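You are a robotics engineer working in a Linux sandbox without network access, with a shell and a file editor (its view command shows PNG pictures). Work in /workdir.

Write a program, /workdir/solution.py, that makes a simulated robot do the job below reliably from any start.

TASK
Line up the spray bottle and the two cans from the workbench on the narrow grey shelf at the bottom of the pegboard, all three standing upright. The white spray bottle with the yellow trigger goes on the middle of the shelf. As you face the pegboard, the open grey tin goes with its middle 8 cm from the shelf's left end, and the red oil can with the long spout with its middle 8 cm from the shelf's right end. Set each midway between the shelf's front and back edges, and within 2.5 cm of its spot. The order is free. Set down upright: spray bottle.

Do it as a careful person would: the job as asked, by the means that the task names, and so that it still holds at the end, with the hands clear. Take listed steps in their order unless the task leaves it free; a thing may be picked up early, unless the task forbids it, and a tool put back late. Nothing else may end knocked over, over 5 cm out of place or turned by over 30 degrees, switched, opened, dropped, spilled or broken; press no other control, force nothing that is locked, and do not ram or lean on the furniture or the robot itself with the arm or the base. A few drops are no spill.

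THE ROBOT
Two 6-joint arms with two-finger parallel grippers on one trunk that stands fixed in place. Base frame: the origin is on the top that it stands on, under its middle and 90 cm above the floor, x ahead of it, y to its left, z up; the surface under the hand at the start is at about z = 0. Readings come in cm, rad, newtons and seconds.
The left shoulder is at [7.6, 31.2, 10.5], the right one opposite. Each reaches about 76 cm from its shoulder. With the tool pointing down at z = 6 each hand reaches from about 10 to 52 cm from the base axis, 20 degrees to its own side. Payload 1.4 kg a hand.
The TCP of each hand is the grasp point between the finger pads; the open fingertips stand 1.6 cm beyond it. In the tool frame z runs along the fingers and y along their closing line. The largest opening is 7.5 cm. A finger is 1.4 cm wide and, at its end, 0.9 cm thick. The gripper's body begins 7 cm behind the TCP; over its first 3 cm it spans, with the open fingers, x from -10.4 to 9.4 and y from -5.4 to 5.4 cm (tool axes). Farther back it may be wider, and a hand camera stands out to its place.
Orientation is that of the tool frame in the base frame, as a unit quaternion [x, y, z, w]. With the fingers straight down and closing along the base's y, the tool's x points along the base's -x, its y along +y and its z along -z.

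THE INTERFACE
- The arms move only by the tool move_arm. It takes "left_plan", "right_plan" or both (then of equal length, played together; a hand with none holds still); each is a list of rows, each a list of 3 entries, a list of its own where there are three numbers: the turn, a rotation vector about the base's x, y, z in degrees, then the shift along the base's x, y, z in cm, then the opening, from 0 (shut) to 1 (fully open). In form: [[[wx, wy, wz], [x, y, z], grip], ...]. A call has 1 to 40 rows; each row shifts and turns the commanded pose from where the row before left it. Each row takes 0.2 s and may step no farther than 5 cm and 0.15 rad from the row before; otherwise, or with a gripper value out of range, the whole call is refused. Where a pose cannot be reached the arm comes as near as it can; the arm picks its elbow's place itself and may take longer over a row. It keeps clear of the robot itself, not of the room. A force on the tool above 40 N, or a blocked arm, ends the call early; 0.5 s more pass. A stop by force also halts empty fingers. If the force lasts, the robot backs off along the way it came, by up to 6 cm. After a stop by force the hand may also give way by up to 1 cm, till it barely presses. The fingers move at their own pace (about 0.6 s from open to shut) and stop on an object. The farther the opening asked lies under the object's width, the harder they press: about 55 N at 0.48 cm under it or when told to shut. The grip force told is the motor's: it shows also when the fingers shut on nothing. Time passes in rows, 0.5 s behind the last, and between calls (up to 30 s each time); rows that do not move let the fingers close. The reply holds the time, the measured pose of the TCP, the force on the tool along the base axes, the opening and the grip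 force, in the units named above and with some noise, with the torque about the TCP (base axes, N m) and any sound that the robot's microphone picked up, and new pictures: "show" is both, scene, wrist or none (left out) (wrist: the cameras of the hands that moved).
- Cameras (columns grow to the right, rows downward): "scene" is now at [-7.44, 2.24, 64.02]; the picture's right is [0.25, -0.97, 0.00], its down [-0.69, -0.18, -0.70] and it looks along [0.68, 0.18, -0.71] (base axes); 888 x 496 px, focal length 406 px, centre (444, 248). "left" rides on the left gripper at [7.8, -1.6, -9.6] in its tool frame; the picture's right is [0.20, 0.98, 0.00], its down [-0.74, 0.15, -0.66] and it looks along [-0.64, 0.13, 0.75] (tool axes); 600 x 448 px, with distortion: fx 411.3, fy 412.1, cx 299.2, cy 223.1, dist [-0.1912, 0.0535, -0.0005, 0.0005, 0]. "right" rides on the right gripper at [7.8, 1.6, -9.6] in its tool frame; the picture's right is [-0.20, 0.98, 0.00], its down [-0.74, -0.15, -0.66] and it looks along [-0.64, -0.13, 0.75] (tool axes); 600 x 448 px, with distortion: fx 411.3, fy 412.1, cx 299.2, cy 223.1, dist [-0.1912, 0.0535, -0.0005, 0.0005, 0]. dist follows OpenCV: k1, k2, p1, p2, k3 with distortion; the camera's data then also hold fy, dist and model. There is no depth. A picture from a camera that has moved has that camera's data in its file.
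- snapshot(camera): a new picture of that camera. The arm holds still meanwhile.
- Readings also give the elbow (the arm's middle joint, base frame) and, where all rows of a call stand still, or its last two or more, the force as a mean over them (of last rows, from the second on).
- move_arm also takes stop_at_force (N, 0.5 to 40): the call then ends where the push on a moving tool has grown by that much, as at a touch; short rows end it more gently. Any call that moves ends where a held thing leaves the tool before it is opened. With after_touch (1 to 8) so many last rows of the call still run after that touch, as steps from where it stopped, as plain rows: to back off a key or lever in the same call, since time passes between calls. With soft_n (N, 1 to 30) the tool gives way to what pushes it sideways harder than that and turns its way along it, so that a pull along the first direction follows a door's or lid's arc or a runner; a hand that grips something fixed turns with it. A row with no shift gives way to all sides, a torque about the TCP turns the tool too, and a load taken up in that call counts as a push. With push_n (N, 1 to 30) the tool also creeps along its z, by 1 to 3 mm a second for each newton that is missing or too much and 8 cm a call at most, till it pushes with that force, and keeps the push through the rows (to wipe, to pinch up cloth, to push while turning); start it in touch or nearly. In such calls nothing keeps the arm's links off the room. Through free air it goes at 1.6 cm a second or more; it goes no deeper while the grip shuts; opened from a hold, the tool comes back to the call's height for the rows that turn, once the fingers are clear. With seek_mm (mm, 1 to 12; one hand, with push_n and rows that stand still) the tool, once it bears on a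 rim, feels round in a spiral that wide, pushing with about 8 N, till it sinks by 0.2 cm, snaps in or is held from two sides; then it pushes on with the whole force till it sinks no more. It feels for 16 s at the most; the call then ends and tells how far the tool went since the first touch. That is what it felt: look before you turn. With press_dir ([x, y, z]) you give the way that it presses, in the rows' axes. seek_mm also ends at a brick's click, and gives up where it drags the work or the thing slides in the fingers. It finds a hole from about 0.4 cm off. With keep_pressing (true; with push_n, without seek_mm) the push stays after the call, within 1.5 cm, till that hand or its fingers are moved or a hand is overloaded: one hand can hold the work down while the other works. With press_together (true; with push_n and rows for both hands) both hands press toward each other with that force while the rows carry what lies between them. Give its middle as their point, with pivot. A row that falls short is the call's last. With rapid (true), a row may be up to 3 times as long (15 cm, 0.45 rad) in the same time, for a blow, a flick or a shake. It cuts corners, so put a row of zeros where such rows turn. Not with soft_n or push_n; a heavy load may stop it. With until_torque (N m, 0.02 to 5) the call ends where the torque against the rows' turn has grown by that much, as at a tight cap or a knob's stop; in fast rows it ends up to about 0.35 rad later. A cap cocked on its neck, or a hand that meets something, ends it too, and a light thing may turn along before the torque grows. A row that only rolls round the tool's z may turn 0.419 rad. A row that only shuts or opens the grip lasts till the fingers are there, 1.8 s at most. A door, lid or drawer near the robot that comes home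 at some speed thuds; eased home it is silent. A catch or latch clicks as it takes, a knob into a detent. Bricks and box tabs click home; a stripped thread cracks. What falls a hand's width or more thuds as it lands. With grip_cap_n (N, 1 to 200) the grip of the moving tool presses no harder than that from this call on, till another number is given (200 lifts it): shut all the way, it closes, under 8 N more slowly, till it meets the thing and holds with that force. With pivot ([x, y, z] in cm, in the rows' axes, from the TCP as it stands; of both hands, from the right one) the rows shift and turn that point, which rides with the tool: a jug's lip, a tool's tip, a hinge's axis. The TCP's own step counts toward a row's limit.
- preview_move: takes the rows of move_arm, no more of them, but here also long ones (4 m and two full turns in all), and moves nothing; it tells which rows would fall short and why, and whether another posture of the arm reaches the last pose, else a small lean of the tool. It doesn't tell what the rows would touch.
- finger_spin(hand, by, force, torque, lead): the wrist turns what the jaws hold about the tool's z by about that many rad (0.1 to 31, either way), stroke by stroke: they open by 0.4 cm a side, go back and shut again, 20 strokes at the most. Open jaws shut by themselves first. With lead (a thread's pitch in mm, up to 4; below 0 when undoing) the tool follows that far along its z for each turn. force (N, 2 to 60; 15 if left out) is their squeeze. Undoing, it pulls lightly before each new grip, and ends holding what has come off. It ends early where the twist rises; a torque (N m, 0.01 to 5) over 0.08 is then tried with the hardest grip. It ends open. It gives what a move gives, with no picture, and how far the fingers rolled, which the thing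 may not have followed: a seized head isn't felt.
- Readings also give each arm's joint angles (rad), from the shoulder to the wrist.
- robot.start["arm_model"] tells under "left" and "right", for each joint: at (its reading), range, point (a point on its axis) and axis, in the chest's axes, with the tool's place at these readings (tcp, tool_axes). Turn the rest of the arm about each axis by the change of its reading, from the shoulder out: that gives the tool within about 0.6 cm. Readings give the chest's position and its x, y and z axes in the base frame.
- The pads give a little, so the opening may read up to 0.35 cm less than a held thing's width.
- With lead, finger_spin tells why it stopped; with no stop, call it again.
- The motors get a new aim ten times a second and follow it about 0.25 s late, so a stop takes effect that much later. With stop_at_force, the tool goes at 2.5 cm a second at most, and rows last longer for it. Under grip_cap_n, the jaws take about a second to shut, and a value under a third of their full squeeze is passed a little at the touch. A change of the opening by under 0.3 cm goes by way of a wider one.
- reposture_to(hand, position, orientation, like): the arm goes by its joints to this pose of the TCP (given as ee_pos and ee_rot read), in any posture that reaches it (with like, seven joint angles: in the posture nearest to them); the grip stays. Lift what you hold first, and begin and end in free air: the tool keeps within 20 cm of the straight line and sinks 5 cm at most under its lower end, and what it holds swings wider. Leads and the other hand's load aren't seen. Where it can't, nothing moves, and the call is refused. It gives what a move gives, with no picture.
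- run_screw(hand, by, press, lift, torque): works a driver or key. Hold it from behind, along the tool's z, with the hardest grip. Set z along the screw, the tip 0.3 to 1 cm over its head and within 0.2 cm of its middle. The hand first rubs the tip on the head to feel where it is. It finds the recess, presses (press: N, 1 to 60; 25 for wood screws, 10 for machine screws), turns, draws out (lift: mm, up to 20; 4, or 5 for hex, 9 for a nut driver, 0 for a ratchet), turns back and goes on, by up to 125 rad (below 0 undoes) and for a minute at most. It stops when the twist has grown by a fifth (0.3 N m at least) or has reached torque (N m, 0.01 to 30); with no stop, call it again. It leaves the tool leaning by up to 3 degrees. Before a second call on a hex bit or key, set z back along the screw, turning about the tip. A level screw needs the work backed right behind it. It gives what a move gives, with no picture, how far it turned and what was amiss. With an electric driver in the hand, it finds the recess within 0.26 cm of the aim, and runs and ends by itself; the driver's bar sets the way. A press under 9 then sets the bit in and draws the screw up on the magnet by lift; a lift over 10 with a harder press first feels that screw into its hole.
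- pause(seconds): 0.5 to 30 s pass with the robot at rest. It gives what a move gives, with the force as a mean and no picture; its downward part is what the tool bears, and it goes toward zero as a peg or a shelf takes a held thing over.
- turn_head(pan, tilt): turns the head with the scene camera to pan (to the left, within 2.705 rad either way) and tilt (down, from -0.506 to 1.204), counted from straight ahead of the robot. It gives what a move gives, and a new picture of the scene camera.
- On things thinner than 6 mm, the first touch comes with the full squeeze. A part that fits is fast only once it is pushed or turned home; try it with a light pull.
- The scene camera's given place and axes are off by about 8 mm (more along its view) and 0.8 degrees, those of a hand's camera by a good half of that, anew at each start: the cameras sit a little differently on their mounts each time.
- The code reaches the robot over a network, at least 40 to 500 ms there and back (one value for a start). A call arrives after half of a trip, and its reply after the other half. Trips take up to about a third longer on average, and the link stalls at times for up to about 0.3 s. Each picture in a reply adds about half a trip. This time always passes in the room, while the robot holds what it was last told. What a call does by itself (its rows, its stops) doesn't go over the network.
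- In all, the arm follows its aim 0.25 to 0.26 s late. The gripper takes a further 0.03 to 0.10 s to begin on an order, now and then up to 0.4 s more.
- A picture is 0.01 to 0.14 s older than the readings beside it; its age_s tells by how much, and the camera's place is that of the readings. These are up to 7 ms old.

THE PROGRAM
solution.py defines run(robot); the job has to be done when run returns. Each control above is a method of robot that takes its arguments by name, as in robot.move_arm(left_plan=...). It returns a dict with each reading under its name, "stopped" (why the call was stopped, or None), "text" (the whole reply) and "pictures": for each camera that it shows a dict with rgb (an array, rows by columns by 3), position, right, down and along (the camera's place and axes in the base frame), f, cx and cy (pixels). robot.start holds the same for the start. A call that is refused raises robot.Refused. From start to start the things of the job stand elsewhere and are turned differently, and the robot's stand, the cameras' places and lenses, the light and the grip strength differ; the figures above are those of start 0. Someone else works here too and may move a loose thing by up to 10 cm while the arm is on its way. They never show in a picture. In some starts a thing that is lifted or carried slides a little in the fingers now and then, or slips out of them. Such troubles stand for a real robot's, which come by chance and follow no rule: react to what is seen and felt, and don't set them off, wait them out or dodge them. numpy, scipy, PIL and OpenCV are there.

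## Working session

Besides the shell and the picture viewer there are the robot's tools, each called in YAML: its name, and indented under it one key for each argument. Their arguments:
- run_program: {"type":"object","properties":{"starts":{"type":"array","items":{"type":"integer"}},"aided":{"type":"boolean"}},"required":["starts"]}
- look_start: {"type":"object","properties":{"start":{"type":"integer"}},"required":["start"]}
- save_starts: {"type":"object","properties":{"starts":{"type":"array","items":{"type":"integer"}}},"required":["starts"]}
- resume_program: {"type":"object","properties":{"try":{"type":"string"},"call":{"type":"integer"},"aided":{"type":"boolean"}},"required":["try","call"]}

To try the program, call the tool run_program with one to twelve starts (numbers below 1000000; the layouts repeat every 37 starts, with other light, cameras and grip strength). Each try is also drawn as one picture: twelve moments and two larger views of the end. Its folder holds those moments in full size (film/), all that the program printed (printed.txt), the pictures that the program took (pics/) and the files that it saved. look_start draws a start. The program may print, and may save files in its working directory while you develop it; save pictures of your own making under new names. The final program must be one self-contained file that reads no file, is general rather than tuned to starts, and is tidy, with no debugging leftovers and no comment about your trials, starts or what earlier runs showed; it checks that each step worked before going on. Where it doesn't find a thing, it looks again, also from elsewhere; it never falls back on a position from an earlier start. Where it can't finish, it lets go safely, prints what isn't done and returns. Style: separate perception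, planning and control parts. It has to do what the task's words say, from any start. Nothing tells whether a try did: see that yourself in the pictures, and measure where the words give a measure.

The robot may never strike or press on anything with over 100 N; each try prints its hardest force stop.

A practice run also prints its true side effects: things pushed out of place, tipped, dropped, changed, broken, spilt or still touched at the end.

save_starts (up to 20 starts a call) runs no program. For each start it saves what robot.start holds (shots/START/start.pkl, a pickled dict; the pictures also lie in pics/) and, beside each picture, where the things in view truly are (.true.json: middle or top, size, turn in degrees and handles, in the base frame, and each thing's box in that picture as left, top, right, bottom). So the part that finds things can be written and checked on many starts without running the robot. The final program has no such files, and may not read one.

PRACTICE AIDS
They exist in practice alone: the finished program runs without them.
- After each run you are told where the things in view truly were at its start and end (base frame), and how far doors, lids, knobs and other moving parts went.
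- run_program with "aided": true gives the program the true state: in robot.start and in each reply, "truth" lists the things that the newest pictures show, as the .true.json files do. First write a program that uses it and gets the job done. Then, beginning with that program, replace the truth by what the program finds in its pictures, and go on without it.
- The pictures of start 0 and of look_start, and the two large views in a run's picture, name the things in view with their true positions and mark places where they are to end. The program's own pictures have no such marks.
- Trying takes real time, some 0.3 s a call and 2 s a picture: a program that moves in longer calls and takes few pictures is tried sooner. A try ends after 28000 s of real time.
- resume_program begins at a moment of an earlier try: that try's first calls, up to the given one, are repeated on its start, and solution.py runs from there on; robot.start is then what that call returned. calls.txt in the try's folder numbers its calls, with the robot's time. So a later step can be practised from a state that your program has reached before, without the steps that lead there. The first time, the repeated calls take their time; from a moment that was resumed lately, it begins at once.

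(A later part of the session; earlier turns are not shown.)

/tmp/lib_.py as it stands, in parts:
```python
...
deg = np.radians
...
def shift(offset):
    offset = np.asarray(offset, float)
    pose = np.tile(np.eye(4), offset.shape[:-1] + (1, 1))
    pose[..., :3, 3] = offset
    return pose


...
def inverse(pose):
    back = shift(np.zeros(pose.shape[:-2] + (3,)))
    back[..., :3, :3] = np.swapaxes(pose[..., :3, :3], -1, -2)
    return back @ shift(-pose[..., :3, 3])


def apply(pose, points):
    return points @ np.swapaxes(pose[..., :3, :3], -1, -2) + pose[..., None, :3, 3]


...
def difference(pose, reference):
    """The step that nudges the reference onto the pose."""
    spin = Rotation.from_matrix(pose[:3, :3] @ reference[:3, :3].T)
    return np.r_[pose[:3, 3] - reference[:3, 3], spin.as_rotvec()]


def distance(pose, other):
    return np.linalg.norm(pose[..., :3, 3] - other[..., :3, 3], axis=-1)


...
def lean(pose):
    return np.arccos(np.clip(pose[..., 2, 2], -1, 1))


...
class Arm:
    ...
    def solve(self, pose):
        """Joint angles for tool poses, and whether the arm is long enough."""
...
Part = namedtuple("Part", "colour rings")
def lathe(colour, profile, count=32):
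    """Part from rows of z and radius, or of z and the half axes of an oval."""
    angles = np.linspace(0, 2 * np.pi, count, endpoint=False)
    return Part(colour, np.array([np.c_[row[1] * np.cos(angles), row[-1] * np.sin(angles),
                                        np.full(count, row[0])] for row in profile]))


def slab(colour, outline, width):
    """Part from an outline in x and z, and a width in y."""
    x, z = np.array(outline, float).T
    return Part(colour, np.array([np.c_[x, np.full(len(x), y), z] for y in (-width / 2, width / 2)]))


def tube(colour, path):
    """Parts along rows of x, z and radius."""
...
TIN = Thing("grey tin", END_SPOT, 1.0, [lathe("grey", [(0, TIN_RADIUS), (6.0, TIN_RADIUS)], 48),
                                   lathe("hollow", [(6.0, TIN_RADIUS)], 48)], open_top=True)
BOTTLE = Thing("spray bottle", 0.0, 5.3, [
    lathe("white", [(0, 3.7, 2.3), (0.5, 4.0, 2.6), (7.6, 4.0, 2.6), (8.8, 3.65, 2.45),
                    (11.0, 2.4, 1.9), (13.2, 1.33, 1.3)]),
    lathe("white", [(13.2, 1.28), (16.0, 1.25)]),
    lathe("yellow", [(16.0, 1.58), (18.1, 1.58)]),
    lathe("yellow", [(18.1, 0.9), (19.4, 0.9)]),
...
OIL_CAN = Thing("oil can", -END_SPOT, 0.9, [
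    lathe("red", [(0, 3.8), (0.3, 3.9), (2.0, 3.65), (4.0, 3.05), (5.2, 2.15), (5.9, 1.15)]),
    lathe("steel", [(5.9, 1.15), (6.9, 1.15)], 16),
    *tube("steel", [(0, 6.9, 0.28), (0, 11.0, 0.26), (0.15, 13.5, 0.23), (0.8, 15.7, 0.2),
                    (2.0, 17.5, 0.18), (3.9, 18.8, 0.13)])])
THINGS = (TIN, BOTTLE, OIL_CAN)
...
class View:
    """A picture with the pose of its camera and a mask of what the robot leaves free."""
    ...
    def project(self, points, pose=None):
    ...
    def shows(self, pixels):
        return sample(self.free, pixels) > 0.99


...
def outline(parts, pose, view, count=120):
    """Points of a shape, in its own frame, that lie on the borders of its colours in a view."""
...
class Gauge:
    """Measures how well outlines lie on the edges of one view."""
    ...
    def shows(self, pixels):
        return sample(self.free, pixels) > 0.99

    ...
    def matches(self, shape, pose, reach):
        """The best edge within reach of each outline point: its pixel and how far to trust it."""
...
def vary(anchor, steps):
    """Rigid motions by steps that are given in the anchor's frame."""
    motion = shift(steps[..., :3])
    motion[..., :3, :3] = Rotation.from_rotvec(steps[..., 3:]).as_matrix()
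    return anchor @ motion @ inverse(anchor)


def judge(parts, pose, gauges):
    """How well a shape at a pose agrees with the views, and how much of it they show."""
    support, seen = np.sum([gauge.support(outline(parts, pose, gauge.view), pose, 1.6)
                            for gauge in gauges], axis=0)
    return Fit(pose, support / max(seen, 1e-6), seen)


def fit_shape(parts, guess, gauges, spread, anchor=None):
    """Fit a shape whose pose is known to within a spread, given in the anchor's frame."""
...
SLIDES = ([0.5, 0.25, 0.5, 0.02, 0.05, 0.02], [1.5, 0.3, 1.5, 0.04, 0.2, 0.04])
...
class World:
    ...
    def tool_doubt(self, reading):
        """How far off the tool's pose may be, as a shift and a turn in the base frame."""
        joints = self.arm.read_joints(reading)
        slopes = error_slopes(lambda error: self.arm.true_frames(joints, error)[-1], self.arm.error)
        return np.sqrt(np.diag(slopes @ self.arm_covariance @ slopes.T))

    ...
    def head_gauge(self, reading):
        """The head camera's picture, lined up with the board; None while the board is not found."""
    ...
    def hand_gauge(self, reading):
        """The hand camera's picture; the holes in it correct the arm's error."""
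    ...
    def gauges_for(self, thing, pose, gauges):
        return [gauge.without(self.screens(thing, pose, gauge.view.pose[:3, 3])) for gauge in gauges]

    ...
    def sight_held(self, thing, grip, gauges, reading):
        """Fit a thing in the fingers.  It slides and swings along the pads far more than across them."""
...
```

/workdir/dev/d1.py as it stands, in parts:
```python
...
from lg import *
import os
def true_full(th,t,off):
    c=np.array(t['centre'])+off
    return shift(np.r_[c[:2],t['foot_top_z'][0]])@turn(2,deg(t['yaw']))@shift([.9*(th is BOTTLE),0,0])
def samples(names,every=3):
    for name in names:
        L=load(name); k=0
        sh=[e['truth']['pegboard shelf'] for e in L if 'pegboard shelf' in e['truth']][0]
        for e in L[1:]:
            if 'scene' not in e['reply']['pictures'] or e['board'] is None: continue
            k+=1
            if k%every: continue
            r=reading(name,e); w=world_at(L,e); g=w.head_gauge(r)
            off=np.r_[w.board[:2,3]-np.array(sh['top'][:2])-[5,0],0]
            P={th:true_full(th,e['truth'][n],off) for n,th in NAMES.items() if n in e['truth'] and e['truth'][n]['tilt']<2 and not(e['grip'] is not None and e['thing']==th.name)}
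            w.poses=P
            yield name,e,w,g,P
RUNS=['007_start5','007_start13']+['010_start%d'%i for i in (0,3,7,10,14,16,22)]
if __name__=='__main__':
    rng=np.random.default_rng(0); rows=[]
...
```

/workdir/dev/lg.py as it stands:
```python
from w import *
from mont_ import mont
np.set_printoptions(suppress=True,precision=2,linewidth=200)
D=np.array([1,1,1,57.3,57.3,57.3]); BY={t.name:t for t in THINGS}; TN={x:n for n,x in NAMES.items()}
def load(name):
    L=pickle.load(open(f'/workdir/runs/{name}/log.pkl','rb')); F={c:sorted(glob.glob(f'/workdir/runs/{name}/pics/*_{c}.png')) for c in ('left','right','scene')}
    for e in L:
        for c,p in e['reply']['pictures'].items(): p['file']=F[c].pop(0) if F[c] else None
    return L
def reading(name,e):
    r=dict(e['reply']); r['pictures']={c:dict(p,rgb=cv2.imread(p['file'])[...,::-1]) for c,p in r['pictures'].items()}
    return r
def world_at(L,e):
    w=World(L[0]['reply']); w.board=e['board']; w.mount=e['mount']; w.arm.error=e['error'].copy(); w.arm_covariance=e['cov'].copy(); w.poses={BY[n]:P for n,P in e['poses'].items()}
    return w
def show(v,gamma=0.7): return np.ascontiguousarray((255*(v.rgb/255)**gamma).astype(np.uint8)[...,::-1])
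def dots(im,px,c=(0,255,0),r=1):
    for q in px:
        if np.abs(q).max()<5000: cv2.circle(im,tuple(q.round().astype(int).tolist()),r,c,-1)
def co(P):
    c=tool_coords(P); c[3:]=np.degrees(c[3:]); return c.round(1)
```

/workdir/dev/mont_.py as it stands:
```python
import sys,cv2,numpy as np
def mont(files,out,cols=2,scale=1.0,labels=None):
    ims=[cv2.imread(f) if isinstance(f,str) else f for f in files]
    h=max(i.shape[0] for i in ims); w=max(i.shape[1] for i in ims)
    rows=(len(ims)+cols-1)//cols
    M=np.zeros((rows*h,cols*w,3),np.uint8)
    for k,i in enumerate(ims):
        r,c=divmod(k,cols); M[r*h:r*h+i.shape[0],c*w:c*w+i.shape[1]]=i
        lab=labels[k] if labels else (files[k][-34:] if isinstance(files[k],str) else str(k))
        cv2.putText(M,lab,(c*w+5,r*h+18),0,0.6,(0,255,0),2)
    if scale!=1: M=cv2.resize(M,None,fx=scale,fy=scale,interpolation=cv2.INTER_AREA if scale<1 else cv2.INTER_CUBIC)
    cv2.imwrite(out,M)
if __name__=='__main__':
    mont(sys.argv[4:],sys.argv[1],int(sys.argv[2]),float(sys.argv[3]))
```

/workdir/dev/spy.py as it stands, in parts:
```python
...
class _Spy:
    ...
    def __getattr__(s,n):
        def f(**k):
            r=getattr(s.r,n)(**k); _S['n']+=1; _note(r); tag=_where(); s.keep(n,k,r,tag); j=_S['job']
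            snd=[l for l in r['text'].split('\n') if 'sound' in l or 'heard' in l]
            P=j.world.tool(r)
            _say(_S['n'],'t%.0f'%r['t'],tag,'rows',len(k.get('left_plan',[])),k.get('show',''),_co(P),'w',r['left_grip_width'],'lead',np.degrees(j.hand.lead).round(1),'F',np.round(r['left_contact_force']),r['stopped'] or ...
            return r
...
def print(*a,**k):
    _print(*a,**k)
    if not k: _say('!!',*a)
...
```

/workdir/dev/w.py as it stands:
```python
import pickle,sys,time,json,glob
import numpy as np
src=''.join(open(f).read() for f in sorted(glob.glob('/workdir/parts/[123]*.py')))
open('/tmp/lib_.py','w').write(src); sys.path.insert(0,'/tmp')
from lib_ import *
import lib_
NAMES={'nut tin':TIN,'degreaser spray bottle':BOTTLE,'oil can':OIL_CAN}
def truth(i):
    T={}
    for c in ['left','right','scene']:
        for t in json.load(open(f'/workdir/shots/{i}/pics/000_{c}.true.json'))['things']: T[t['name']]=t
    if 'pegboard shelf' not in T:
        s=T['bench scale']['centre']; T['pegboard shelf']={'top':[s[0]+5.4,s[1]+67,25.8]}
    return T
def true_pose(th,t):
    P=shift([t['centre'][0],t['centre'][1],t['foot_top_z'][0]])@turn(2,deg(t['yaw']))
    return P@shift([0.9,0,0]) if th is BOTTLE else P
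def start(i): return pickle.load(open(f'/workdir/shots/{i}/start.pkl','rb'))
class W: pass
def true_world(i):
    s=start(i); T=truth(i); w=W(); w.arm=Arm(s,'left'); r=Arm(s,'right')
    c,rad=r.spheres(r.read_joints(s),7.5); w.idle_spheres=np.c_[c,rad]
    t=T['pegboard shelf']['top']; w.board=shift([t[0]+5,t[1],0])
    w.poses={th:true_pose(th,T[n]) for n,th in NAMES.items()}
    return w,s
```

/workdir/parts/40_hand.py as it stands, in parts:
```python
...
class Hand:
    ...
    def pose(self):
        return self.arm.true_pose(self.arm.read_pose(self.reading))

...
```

View /workdir/v/c.png

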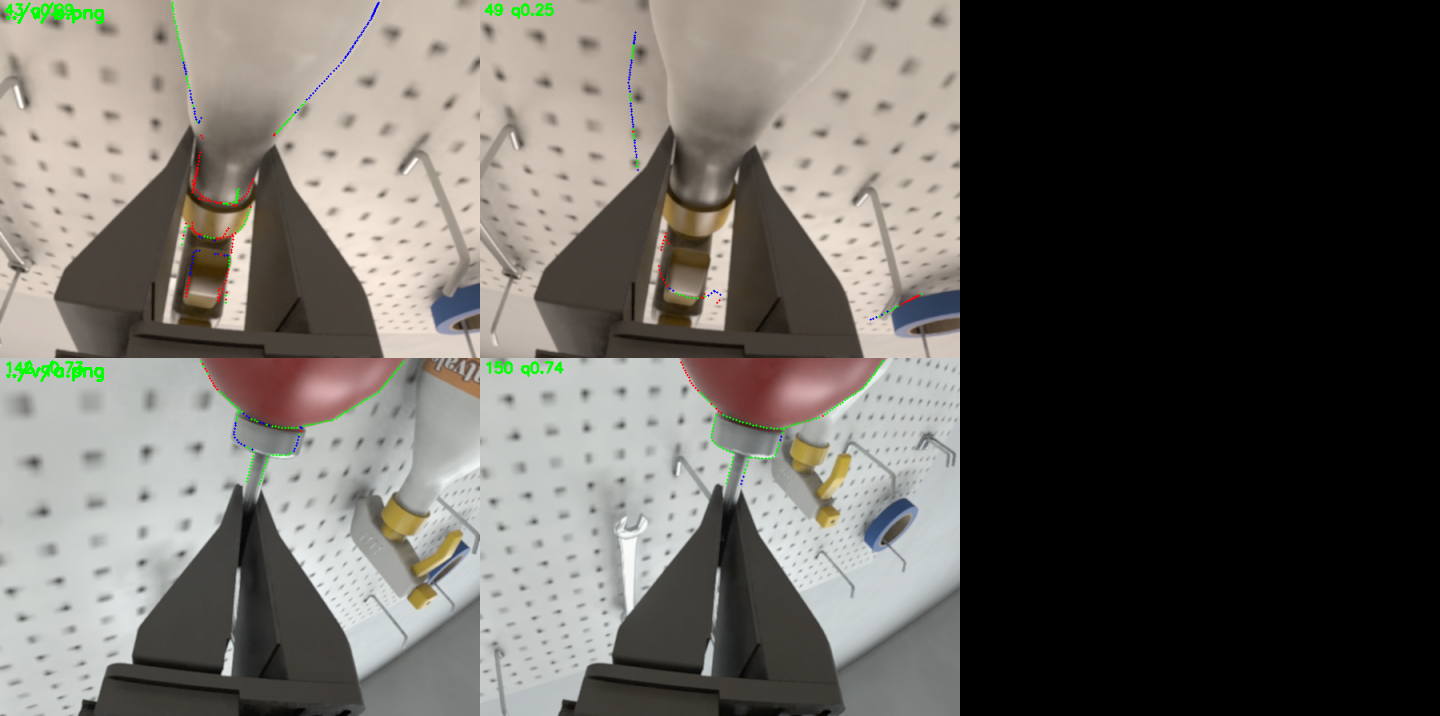

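```bash
cd /workdir/dev; export OMP_NUM_THREADS=1; python - <<'E'
from w import *
T=truth(0)
for n in NAMES: print(T[n])
E
cat > r1.py <<'E'
"""replay of holds"""
from d1 import *
def holds(name):
    L=load(name); seq=None
    sh=[e['truth']['pegboard shelf'] for e in L if 'pegboard shelf' in e['truth']][0]
    for e in L[1:]:
        if e['grip'] is None or e['reply']['left_grip_width']<.15:
            if seq: yield seq
            seq=None; continue
        if seq is None: seq=[]; g0=e['grip']
        if 'left' in e['reply']['pictures']:
            r=reading(name,e); w=world_at(L,e); gs=[w.hand_gauge(r)]
            if 'scene' in r['pictures'] and w.tool_doubt(r)[:3].max()<=.35: gs.append(w.head_gauge(r))
            off=np.r_[w.board[:2,3]-np.array(sh['top'][:2])-[5,0],0]
            th=BY[e['thing']]; seq.append((e,r,w,gs,th,e['truth'][TN[th]],off,g0))
def err(th,P,t,off):
    c=apply(P,np.array([-.9*(th is BOTTLE),0,th.height/2]))[0]
    return np.r_[c-off-t['centre'],np.degrees(lean(P))-t['tilt']]
def replay(runs,variants):
    for name in runs:
        for seq in holds(name):
            th=seq[0][4]; line='%s %s z%2.0f n%2d'%(name[4:].ljust(7),th.name[:3],seq[0][7][2,3],len(seq))
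            for v in variants:
                grip=seq[0][7]; E=[]; state={}
                for e,r,w,gs,th,t,off,_ in seq:
                    P=v(w,th,grip,gs,r,state); grip=inverse(P)@w.tool(r); E.append(err(th,P,t,off))
                E=np.array(E); line+=' | %5.2f %5.2f %5.2f %4.1f mx %.1f'%(*E[-2],np.linalg.norm(E[:,:3],axis=1).max())
            print(line,flush=True)
def fixed(w,th,grip,gs,r,state): return w.tool(r)@inverse(grip)
def now(w,th,grip,gs,r,state): return w.sight_held(th,grip,gs,r).pose
def dead(px):
    def v(w,th,grip,gs,r,state):
        tool=w.tool(r); guess=tool@inverse(grip); gs=w.gauges_for(th,guess,gs)
        fits=[fit_shape(th.parts,guess,gs,s,tool) for s in SLIDES]
        f=fits[1] if fits[1].quality*fits[1].seen>1.15*fits[0].quality*fits[0].seen else fits[0]
        view=gs[0].view; o=outline(th.parts,guess,view); a=view.project(apply(guess,o.points)); b=view.project(apply(f.pose,o.points))
        d=np.abs(((a-b)*o.normals).sum(-1))[gs[0].shows(a)]
        return f.pose if len(d) and d.mean()>px else guess
    return v
if __name__=='__main__': replay(RUNS,[fixed,dead(2),dead(4)])
E
time python r1.py
```

```text
{'name': 'nut tin', 'centre': [46.8, 35.2, 3.0], 'size': [8.6, 8.6, 6.0], 'yaw': 96.0, 'tilt': 0, 'foot_top_z': [0.0, 6.0], 'box': [334, 220, 373, 267]}
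{'name': 'degreaser spray bottle', 'centre': [33.8, 23.0, 11.2], 'size': [9.9, 5.2, 22.5], 'yaw': 5.0, 'tilt': 0, 'foot_top_z': [0.0, 22.5], 'box': [366, 212, 408, 325]}
{'name': 'oil can', 'centre': [33.8, -3.0, 9.4], 'size': [7.9, 7.8, 18.9], 'yaw': -1.0, 'tilt': 0, 'foot_top_z': [0.0, 18.9], 'box': [506, 257, 550, 360]}
start5  spr z14 n10 | -0.39  0.18  0.19  0.8 mx 1.2 | -0.44  0.05 -0.07  0.8 mx 1.2 | -0.44  0.05 -0.07  0.8 mx 1.2
start5  gre z 5 n 9 | -0.93 -0.17  1.25  2.3 mx 1.7 |  0.39  0.12  0.08  0.6 mx 0.6 |  0.27  0.10  0.17  2.1 mx 0.5
start5  oil z 9 n10 | -0.11 -0.21 -0.02 -0.1 mx 0.4 |  0.02 -0.04 -0.04 -0.2 mx 0.3 | -0.17 -0.10 -0.05 -0.0 mx 0.4
start13 spr z14 n10 | -0.41 -0.13 -0.16  0.5 mx 0.7 | -0.39 -0.04 -0.15 -0.0 mx 0.6 | -0.36 -0.02 -0.13 -0.2 mx 0.6
start13 gre z 5 n10 | -0.66 -0.20  0.10 -8.0 mx 0.7 |  0.19  0.18 -0.01 -0.1 mx 0.6 |  0.04  0.30 -0.09 -0.8 mx 0.6
start13 oil z12 n 9 | -0.36  0.02 -0.16  1.1 mx 0.6 |  0.33  0.46  0.31  4.2 mx 1.4 |  0.99  0.92  0.50  3.9 mx 1.5
start0  oil z10 n16 | -0.03 -0.14  0.85  1.6 mx 0.9 | -0.18 -0.37 -0.03  3.4 mx 0.5 | -0.17 -0.36 -0.03  3.2 mx 0.5
start0  gre z 5 n 9 | -0.88  0.14  0.16  4.5 mx 1.1 |  0.03  0.02  0.05 -0.7 mx 0.3 |  0.25 -0.07 -0.03 -0.3 mx 0.3
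start0  spr z21 n14 |  0.36  0.09  0.78  2.2 mx 1.0 | -0.05 -0.22  0.15  0.8 mx 0.4 |  0.75  0.16  0.39  5.9 mx 2.3
start3  oil z10 n 9 |  0.24  0.22 -0.00  0.4 mx 0.6 |  0.67  0.31 -0.13  6.8 mx 2.2 | -0.19 -0.05 -0.03 -0.8 mx 0.6
start7  spr z21 n 2 |  0.15 -0.31  0.19  0.5 mx 0.4 | -0.33 -0.48 -0.03  3.5 mx 0.6 | -0.33 -0.48 -0.03  3.5 mx 0.6
start7  spr z21 n 9 |  0.15  0.04  0.28  0.3 mx 0.4 | -0.23 -0.19  0.00 -2.5 mx 0.4 |  0.15  0.04  0.28  0.3 mx 0.4
start7  oil z 9 n 8 |  0.49 -0.30 -0.03  0.8 mx 0.7 |  0.41 -0.04 -0.04 -2.0 mx 0.6 |  0.41 -0.04 -0.04 -2.0 mx 0.6
start7  gre z 5 n10 | -1.02 -0.36  0.30 -10.3 mx 1.1 | -0.09 -0.07  0.12  1.2 mx 0.4 | -0.09 -0.07  0.12  1.2 mx 0.4
start10 spr z14 n 9 | -0.57 -0.04  0.37 -0.4 mx 0.7 | -0.33 -0.16 -0.02 -1.5 mx 0.4 | -0.33 -0.16 -0.02 -1.5 mx 0.4
start10 gre z 5 n 9 | -0.92 -0.26  0.32  2.2 mx 1.1 |  0.19 -0.12  0.03 -3.3 mx 0.6 |  0.19 -0.12  0.04 -3.3 mx 0.6
start10 oil z10 n 9 |  0.07 -0.04 -0.36  3.3 mx 0.5 |  0.17  0.10  0.04  0.6 mx 0.4 |  0.17  0.10  0.04  0.6 mx 0.4
start14 oil z 9 n 8 |  0.10 -0.24 -0.20  1.3 mx 0.4 |  1.51  0.59 -0.05  5.8 mx 1.8 |  1.51  0.59 -0.05  5.8 mx 1.8
start14 gre z 5 n 2 | -0.28 -0.43 -0.18  0.3 mx 0.8 | -0.08 -0.00 -0.06  0.7 mx 0.1 | -0.08 -0.00 -0.06  0.7 mx 0.1Traceback (most recent call last):
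  File "/workdir/dev/r1.py", line 40, in <module>
    if __name__=='__main__': replay(RUNS,[fixed,dead(2),dead(4)])
                             ~~~~~~^^^^^^^^^^^^^^^^^^^^^^^^^^^^^^
  File "/workdir/dev/r1.py", line 27, in replay
    E=np.array(E); line+=' | %5.2f %5.2f %5.2f %4.1f mx %.1f'%(*E[-2],np.linalg.norm(E[:,:3],axis=1).max())
                                                                ~^^^^
IndexError: index -2 is out of bounds for axis 0 with size 1

real	3m3.275s
user	2m53.725s
sys	0m12.863s
```

```bash
cd /workdir/dev; export OMP_NUM_THREADS=1; cat > m0.py <<'E'
"""collect standing views for model refinement"""
from d1 import *
out=[]
for name in RUNS:
    L=load(name); sh=[e['truth']['pegboard shelf'] for e in L if 'pegboard shelf' in e['truth']][0]
    for e in L[1:]:
        if 'left' not in e['reply']['pictures'] or e['mount'] is None: continue
        r=reading(name,e); w=world_at(L,e); g=w.hand_gauge(r)
        if w.holes<60: continue
        off=np.r_[w.board[:2,3]-np.array(sh['top'][:2])-[5,0],0]
        P={th:true_full(th,e['truth'][n],off) for n,th in NAMES.items() if n in e['truth'] and e['truth'][n]['tilt']<1 and e['truth'][n]['n']==e['n'] and not(e['grip'] is not None and e['thing']==th.name)}
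        w.poses={**w.poses,**P}
        for th,p in P.items():
            gs=w.gauges_for(th,p,[g]); f=judge(th.parts,p,gs)
            if f.seen>.3:
                out.append(dict(run=name,n=e['n'],thing=th.name,pose=p,view=g.view.pose,file=e['reply']['pictures']['left']['file'],pic=e['reply']['pictures']['left'],free=np.packbits(gs[0].free>.5),white=g.white,seen=f.seen,dist=distance(p@shift([0,0,th.height/2]),g.view.pose),holes=w.holes))
pickle.dump(out,open('/tmp/views.pkl','wb'))
for th in THINGS: print(th.name,len([o for o in out if o['thing']==th.name]),np.percentile([o['dist'] for o in out if o['thing']==th.name],[0,25,50,75,100]))
E
time python m0.py
```

```text
grey tin 76 [16.43 34.71 37.27 41.52 50.63]
spray bottle 120 [10.04 22.58 28.15 33.89 54.31]
oil can 39 [16.67 22.21 34.51 39.85 52.79]
real	1m3.942s
user	0m57.386s
sys	0m7.665s
```

```bash
cd /workdir/dev; export OMP_NUM_THREADS=1; cat > m1.py <<'E'
from lg import *
V=pickle.load(open('/tmp/views.pkl','rb'))
def gauge(o):
    v=View(dict(o['pic'],rgb=cv2.imread(o['file'])[...,::-1]),o['view']); v.free=np.unpackbits(o['free']).reshape(v.free.shape).astype(np.float32)
    return Gauge(v,o['white'])
def oil(p):
    return [lathe("red",[(0,p[0]),(0.3,p[1]),(1.2,p[2]),(2.2,p[3]),(3.2,p[4]),(4.0,p[5]),(4.7,p[6]),(5.3,p[7]),(p[8],p[9])]),
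      lathe("steel",[(p[8],p[10]),(p[11],p[10])],16),
      *tube("steel",[(0,p[11],p[12]),(p[13],11.0,p[14]),(p[15],13.5,.23),(p[16],15.7,.2),(p[17],17.5,.18),(3.9,p[18],.13)])]
oil0=[3.8,3.9,3.78,3.6,3.3,3.05,2.55,2.03,5.9,1.2,1.15,6.9,.28,0,.26,.15,.8,2.0,18.8]
def bot(p):
    return [lathe("white",[(0,p[0],p[1]),(.5,p[2],p[3]),(7.6,p[2],p[3]),(8.8,p[4],p[5]),(11.0,p[6],p[7]),(p[8],p[9],p[10])]),
     lathe("white",[(p[8],p[11]),(p[12],p[11])]), lathe("yellow",[(p[12],p[13]),(p[14],p[13])]), lathe("yellow",[(p[14],p[15]),(p[16],p[15])]),
     slab("white",[(p[17],p[18]),(p[19],p[16]),(p[20],p[16]),(p[21],21.4),(p[22],p[23]),(p[17],p[24])],p[25]),
     slab("white",[(p[26],p[16]),(p[27],p[28]),(p[29],p[30]),(p[20],p[16])],p[25]),
     slab("yellow",[(p[31],p[32]),(p[33],p[32]),(p[33],p[34]),(p[31],p[34])],p[35]),
     slab("yellow",[(p[36],19.9),(p[37],17.6),(p[38],17.6),(p[39],19.8)],p[40]),
     slab("yellow",[(p[37],17.6),(p[41],p[42]),(p[43],p[42]),(p[38],17.6)],p[40])]
bot0=[3.7,2.3,4,2.6,3.65,2.45,2.4,1.9,13.2,1.33,1.3,1.27,16,1.58,18.1,.9,19.4,-4.5,20,-1,3.7,3.2,2.4,22.3,22.5,2.4,1.5,3.3,18.1,4,18.4,-5.9,20.5,-4.6,22.1,1.6,-4.2,-4.8,-4,-3.3,1.2,-4.5,15.4,-3.9]
def tin(p): return [lathe("grey",[(0,p[0]),(p[1],p[2])],48),lathe("hollow",[(p[1],p[2])],48)]
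MOD={'oil':(OIL_CAN,oil,oil0),'bot':(BOTTLE,bot,bot0),'tin':(TIN,tin,[4.3,6,4.3])}
if __name__=='__main__':
    th,make,p0=MOD[sys.argv[1]]; p0=np.array(p0,float); p=p0.copy()
    S=sorted([o for o in V if o['thing']==th.name],key=lambda o:o['dist']); S=S[:20]+S[20::4]; G=[gauge(o) for o in S]
    sig=np.r_[.12,.12,.12,deg([.2,.2,.25])]; X=np.zeros((len(S),6)); N=len(p); off=np.zeros(2)
    for it,reach in enumerate((5,4,3,2.5,2.5)):
        H=np.diag(np.r_[np.full(N,1/.2**2),1/.3**2,1/.3**2]); b=H@np.r_[p0-p,-off]; back=[]; rms=[]
        parts=make(p); pert=[make(p+.04*np.eye(N)[k]) for k in range(N)]
        for k,(o,g) in enumerate(zip(S,G)):
            anchor=shift(g.view.pose[:3,3]); base=o['pose']@shift(np.r_[off,0]); P=vary(anchor,X[k])@base
            sh=outline(parts,P,g.view,200); found,trust=g.matches(sh,P,reach); px=g.view.project(apply(P,sh.points)); res=((found-px)*sh.normals).sum(-1)
            dn=lambda Q:((g.view.project(apply(Q,sh.points))-px)*sh.normals).sum(-1)
            Jx=np.array([dn(vary(anchor,X[k]+.01*sig*np.eye(6)[j])@base)/(.01*sig[j]) for j in range(6)]).T
            Jp=[]
            for pp in pert:
                s2=outline(pp,P,g.view,1500); q=g.view.project(apply(P,s2.points))
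                d,i=cKDTree(np.c_[q,50*s2.colours,3*s2.normals]).query(np.c_[px,50*sh.colours,3*sh.normals])
                Jp.append(np.where(d<4,((q[i]-px)*sh.normals).sum(-1),0)/.04)
            Jp=np.array(Jp+[dn(P@shift(.01*np.eye(3)[j]))/.01 for j in (0,1)]).T
            wt=.25*trust/(1+(res/(.5*reach))**2); A=Jx.T*wt@Jx+np.diag(1/sig**2); B=Jx.T*wt@Jp; c=Jx.T*wt@res-X[k]/sig**2
            H+=Jp.T*wt@Jp-B.T@np.linalg.solve(A,B); b+=Jp.T*wt@res-B.T@np.linalg.solve(A,c); back.append((A,B,c)); rms.append(np.sqrt((wt*res**2).sum()/wt.sum()))
        d=np.linalg.solve(H,b)*(it>0); p+=d[:N]; off+=d[N:]
        for k,(A,B,c) in enumerate(back): X[k]+=np.linalg.solve(A,c-B@d)
        print(it,'rms',np.mean(rms).round(2),'off',off,'meanX',X.mean(0)*D,flush=True)
    print(p.round(2).tolist()); print(p-p0); pickle.dump((p,off,X,S),open('/tmp/%s.pkl'%sys.argv[1],'wb'))
    ims=[]
    for k in np.linspace(0,24,6).astype(int):
        g=G[k]; P=vary(shift(g.view.pose[:3,3]),X[k])@S[k]['pose']@shift(np.r_[off,0]); o=outline(make(p),P,g.view,200); px=g.view.project(apply(P,o.points)); im=show(g.view); dots(im,px[g.shows(px)]); ims.append(im)
    mont(ims,'/workdir/v/%s.png'%sys.argv[1],3,.8,['']*6)
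E
(timeout 560 python m1.py bot > /tmp/bot.txt 2>&1 &) ; timeout 500 python m1.py oil; python m1.py tin; sleep 20; cat /tmp/bot.txt
```

```text
0 rms 1.61 off [0. 0.] meanX [ 0.02 -0.    0.01 -0.02  0.1  -0.01]
1 rms 1.06 off [-0.02  0.03] meanX [-0.   -0.   -0.07 -0.03  0.19 -0.  ]
2 rms 0.7 off [-0.03  0.04] meanX [-0.   -0.   -0.08 -0.04  0.2   0.  ]
3 rms 0.61 off [-0.03  0.05] meanX [-0.01 -0.   -0.09 -0.05  0.2   0.  ]
4 rms 0.61 off [-0.03  0.05] meanX [-0.01 -0.   -0.09 -0.05  0.2   0.  ]
[4.26, 6.16, 4.2]
[-0.04  0.16 -0.1 ]
0 rms 2.23 off [0. 0.] meanX [-0.01  0.    0.04  0.04  0.04 -0.05]Traceback (most recent call last):
  File "/workdir/dev/m1.py", line 1, in <module>
    from lg import *
  File "/workdir/dev/lg.py", line 1, in <module>
    from w import *
  File "/workdir/dev/w.py", line 7, in <module>
    NAMES={'nut tin':TIN,'degreaser spray bottle':BOTTLE,'oil can':OIL_CAN}
                     ^^^
NameError: name 'TIN' is not defined
```

```bash
cd /workdir/dev; export OMP_NUM_THREADS=1; python - <<'E'
s=open('w.py').read()
s=s.replace("open('/tmp/lib_.py','w').write(src); sys.path.insert(0,'/tmp')","import os\nwith open('/tmp/lib_%d'%os.getpid(),'w') as _f: _f.write(src)\nos.replace('/tmp/lib_%d'%os.getpid(),'/tmp/lib_.py'); sys.path.insert(0,'/tmp'); sys.dont_write_bytecode=True")
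open('w.py','w').write(s)
E
timeout 500 python m1.py oil; sleep 30; cat /tmp/bot.txt
```

```text
0 rms 1.86 off [0. 0.] meanX [ 0.06  0.   -0.01  0.03  0.02  0.02]
1 rms 1.31 off [ 0.03 -0.03] meanX [ 0.04  0.01 -0.01  0.04  0.03  0.03]
2 rms 1.0 off [ 0.03 -0.03] meanX [ 0.02  0.01 -0.01  0.02  0.02  0.03]
3 rms 0.87 off [ 0.02 -0.03] meanX [ 0.02  0.   -0.    0.03  0.02  0.03]
4 rms 0.84 off [ 0.02 -0.03] meanX [ 0.02  0.   -0.01  0.03  0.02  0.03]
[3.8, 3.88, 3.78, 3.64, 3.26, 3.02, 2.47, 1.97, 6.05, 0.93, 1.18, 6.78, 0.26, -0.02, 0.26, 0.17, 0.83, 2.13, 18.8]
[ 0.   -0.02  0.    0.04 -0.04 -0.03 -0.08 -0.06  0.15 -0.27  0.03 -0.12 -0.02 -0.02 -0.    0.02  0.03  0.13  0.  ]
0 rms 2.23 off [0. 0.] meanX [-0.01  0.    0.04  0.04  0.04 -0.05]
1 rms 1.63 off [-0.07 -0.04] meanX [-0.    0.    0.01  0.04 -0.02 -0.04]
2 rms 1.07 off [-0.1  -0.06] meanX [-0.    0.    0.    0.04 -0.01 -0.01]
3 rms 0.84 off [-0.11 -0.07] meanX [-0.    0.    0.01  0.03 -0.01  0.02]
4 rms 0.79 off [-0.11 -0.08] meanX [-0.   -0.    0.01  0.04 -0.01  0.03]
[3.69, 2.17, 4.36, 2.69, 4.07, 2.42, 2.39, 1.89, 13.38, 1.49, 1.53, 1.35, 15.93, 1.62, 18.01, 1.0, 19.27, -4.53, 19.96, -0.92, 3.5, 2.91, 2.33, 21.78, 22.26, 2.35, 1.47, 3.25, 18.16, 3.9, 18.46, -5.69, 20.55, -4.44, 22.02, 1.46, -4.1, -4.53, -3.96, -3.37, 1.25, -4.35, 15.51, -3.86]
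[-0.01 -0.13  0.36  0.09  0.42 -0.03 -0.01 -0.01  0.18  0.16  0.23  0.08 -0.07  0.04 -0.09  0.1  -0.13 -0.03 -0.04  0.08 -0.2  -0.29 -0.07 -0.52 -0.24 -0.05 -0.03 -0.05  0.06 -0.1   0.06  0.21  0.05
  0.16 -0.08 -0.14  0.1   0.27  0.04 -0.07  0.05  0.15  0.11  0.04]
```

View /workdir/v/bot.png

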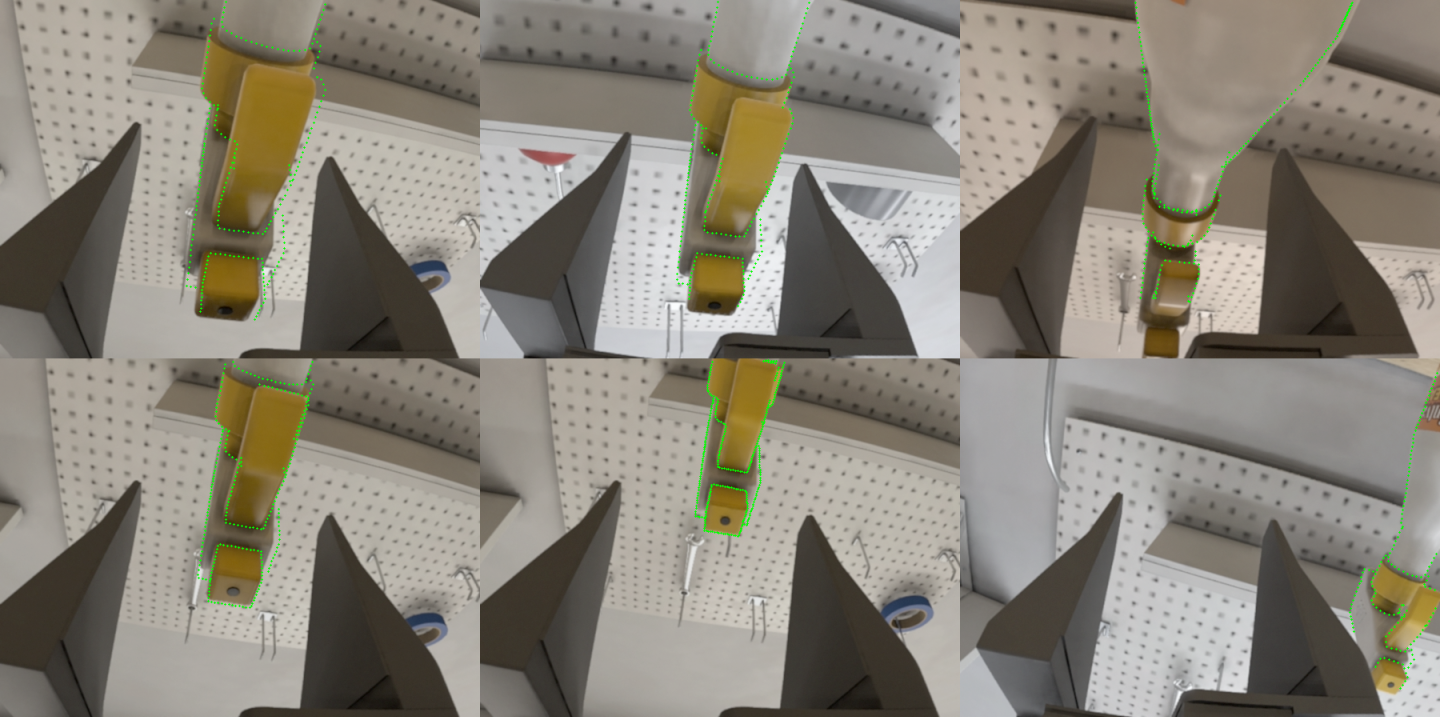

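View /workdir/v/oil.png

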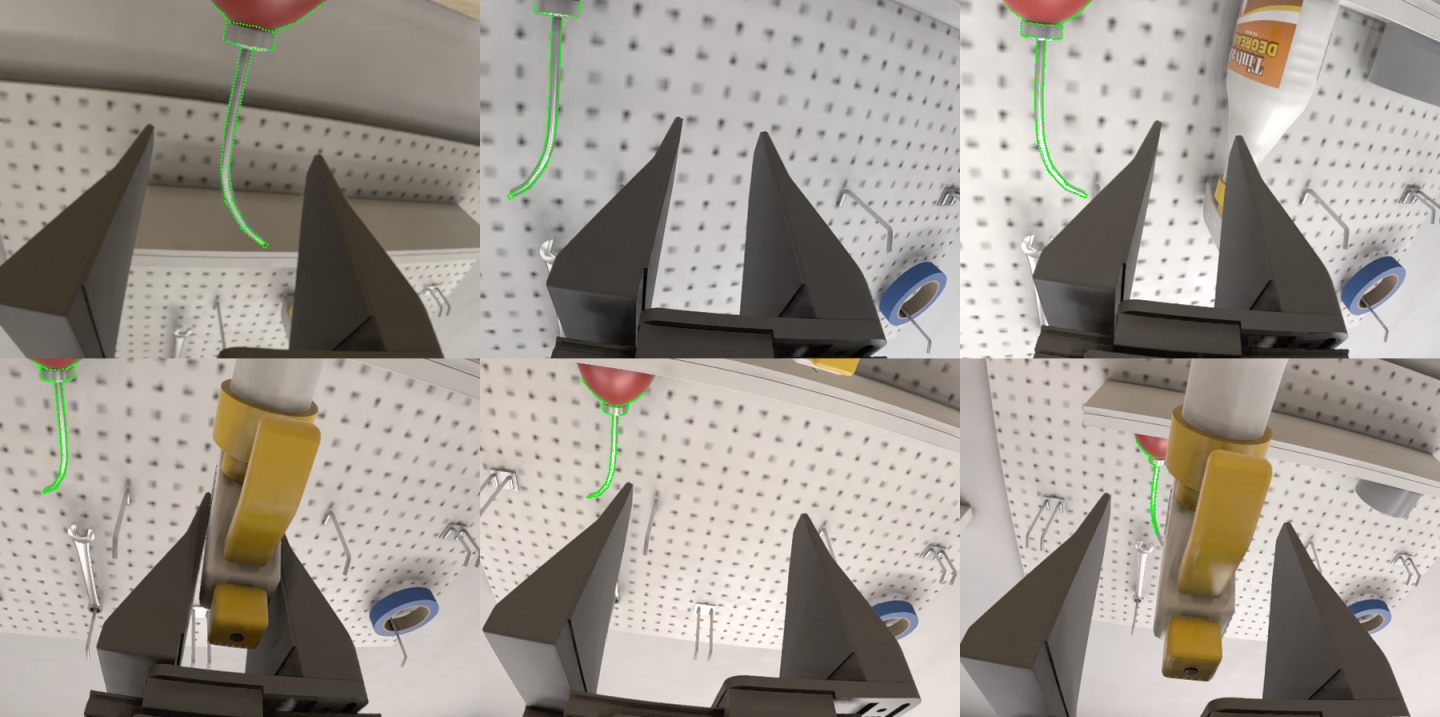

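```bash
cd /workdir/dev; export OMP_NUM_THREADS=1; sed -i 's/if f.seen>.3:/if f.seen>.3 or f.seen>.1 and distance(p@shift([0,0,th.height\/2]),g.view.pose)<22:/' m0.py; python m0.py; python - <<'E'
s=open('m1.py').read()
s=s.replace("def oil(p):","""def squarish(part,k):
    r=part.rings.copy(); a=np.linspace(0,2*np.pi,r.shape[1],endpoint=False)
    r[...,:2]*=(1+np.array(k)[:,None]*np.sin(2*a)**2)[...,None]; return Part(part.colour,r)
def oil(p):""")
s=s.replace("""[lathe("white",[(0,p[0],p[1]),(.5,p[2],p[3]),(7.6,p[2],p[3]),(8.8,p[4],p[5]),(11.0,p[6],p[7]),(p[8],p[9],p[10])]),""","""[squarish(lathe("white",[(0,p[0],p[1]),(.5,p[2],p[3]),(7.6,p[2],p[3]),(8.8,p[4],p[5]),(11.0,p[6],p[7]),(p[8],p[9],p[10])]),p[44]*.3*np.array([1,1,1,1,.5,0])),""")
s=s.replace("15.4,-3.9]","15.4,-3.9,.3]")
s=s.replace("    for it,reach in","""    for k,(o,g) in enumerate(zip(S,G)):
        if o['dist']<25:
            a=shift(g.view.pose[:3,3]); f=fit_shape(make(p),o['pose'],[g],sig,a); X[k]=difference(inverse(a)@f.pose@inverse(o['pose'])@a,np.eye(4))
    for it,reach in""").replace("S=S[:20]+S[20::4]","S=S[:24]+S[24::5]")
open('m1.py','w').write(s)
E
(timeout 500 python m1.py bot > /tmp/bot.txt 2>&1 &) ; timeout 500 python m1.py oil; sleep 100; cat /tmp/bot.txt
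```

```text
grey tin 76 [16.43 34.71 37.27 41.52 50.63]
spray bottle 125 [10.04 21.18 27.76 33.55 54.31]
oil can 48 [10.89 19.95 30.55 38.15 52.79]
0 rms 1.48 off [0. 0.] meanX [ 0.02  0.04 -0.03  0.05  0.03  0.1 ]
1 rms 1.23 off [ 0.09 -0.12] meanX [ 0.    0.01 -0.03  0.06  0.03  0.07]
2 rms 0.99 off [ 0.08 -0.13] meanX [-0.    0.01 -0.02  0.06  0.01  0.06]
3 rms 0.86 off [ 0.07 -0.13] meanX [-0.01  0.02 -0.01  0.06  0.01  0.06]
4 rms 0.85 off [ 0.07 -0.14] meanX [-0.    0.02 -0.    0.06 -0.    0.06]
[3.84, 3.88, 3.79, 3.63, 3.29, 3.02, 2.47, 1.99, 6.04, 0.91, 1.18, 6.78, 0.26, -0.02, 0.28, 0.15, 0.84, 2.13, 18.69]
[ 0.04 -0.02  0.01  0.03 -0.01 -0.03 -0.08 -0.04  0.14 -0.29  0.03 -0.12 -0.02 -0.02  0.02  0.    0.04  0.13 -0.11]
0 rms 1.64 off [0. 0.] meanX [ 0.06 -0.05  0.07  0.02  0.08  0.06]
1 rms 1.36 off [-0.09 -0.1 ] meanX [-0.    0.    0.01  0.07 -0.01  0.06]
2 rms 0.88 off [-0.11 -0.1 ] meanX [-0.   -0.    0.01  0.07 -0.01  0.04]
3 rms 0.72 off [-0.11 -0.1 ] meanX [-0.   -0.    0.01  0.06 -0.01  0.04]
4 rms 0.68 off [-0.12 -0.1 ] meanX [-0.   -0.    0.02  0.06 -0.01  0.03]
[3.84, 2.23, 4.0, 2.63, 3.79, 2.34, 2.39, 1.89, 13.39, 1.46, 1.51, 1.35, 15.95, 1.61, 17.99, 1.05, 19.2, -4.34, 20.37, -0.89, 3.64, 2.99, 2.3, 21.83, 22.3, 2.31, 1.46, 3.27, 18.08, 3.99, 18.32, -5.63, 20.55, -4.42, 22.02, 1.47, -4.06, -4.53, -3.96, -3.43, 1.26, -4.32, 15.51, -3.83, 0.26]
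[ 0.14 -0.07  0.    0.03  0.14 -0.11 -0.01 -0.01  0.19  0.13  0.21  0.08 -0.05  0.03 -0.11  0.15 -0.2   0.16  0.37  0.11 -0.06 -0.21 -0.1  -0.47 -0.2  -0.09 -0.04 -0.03 -0.02 -0.01 -0.08  0.27  0.05
  0.18 -0.08 -0.13  0.14  0.27  0.04 -0.13  0.06  0.18  0.11  0.07 -0.04]
```

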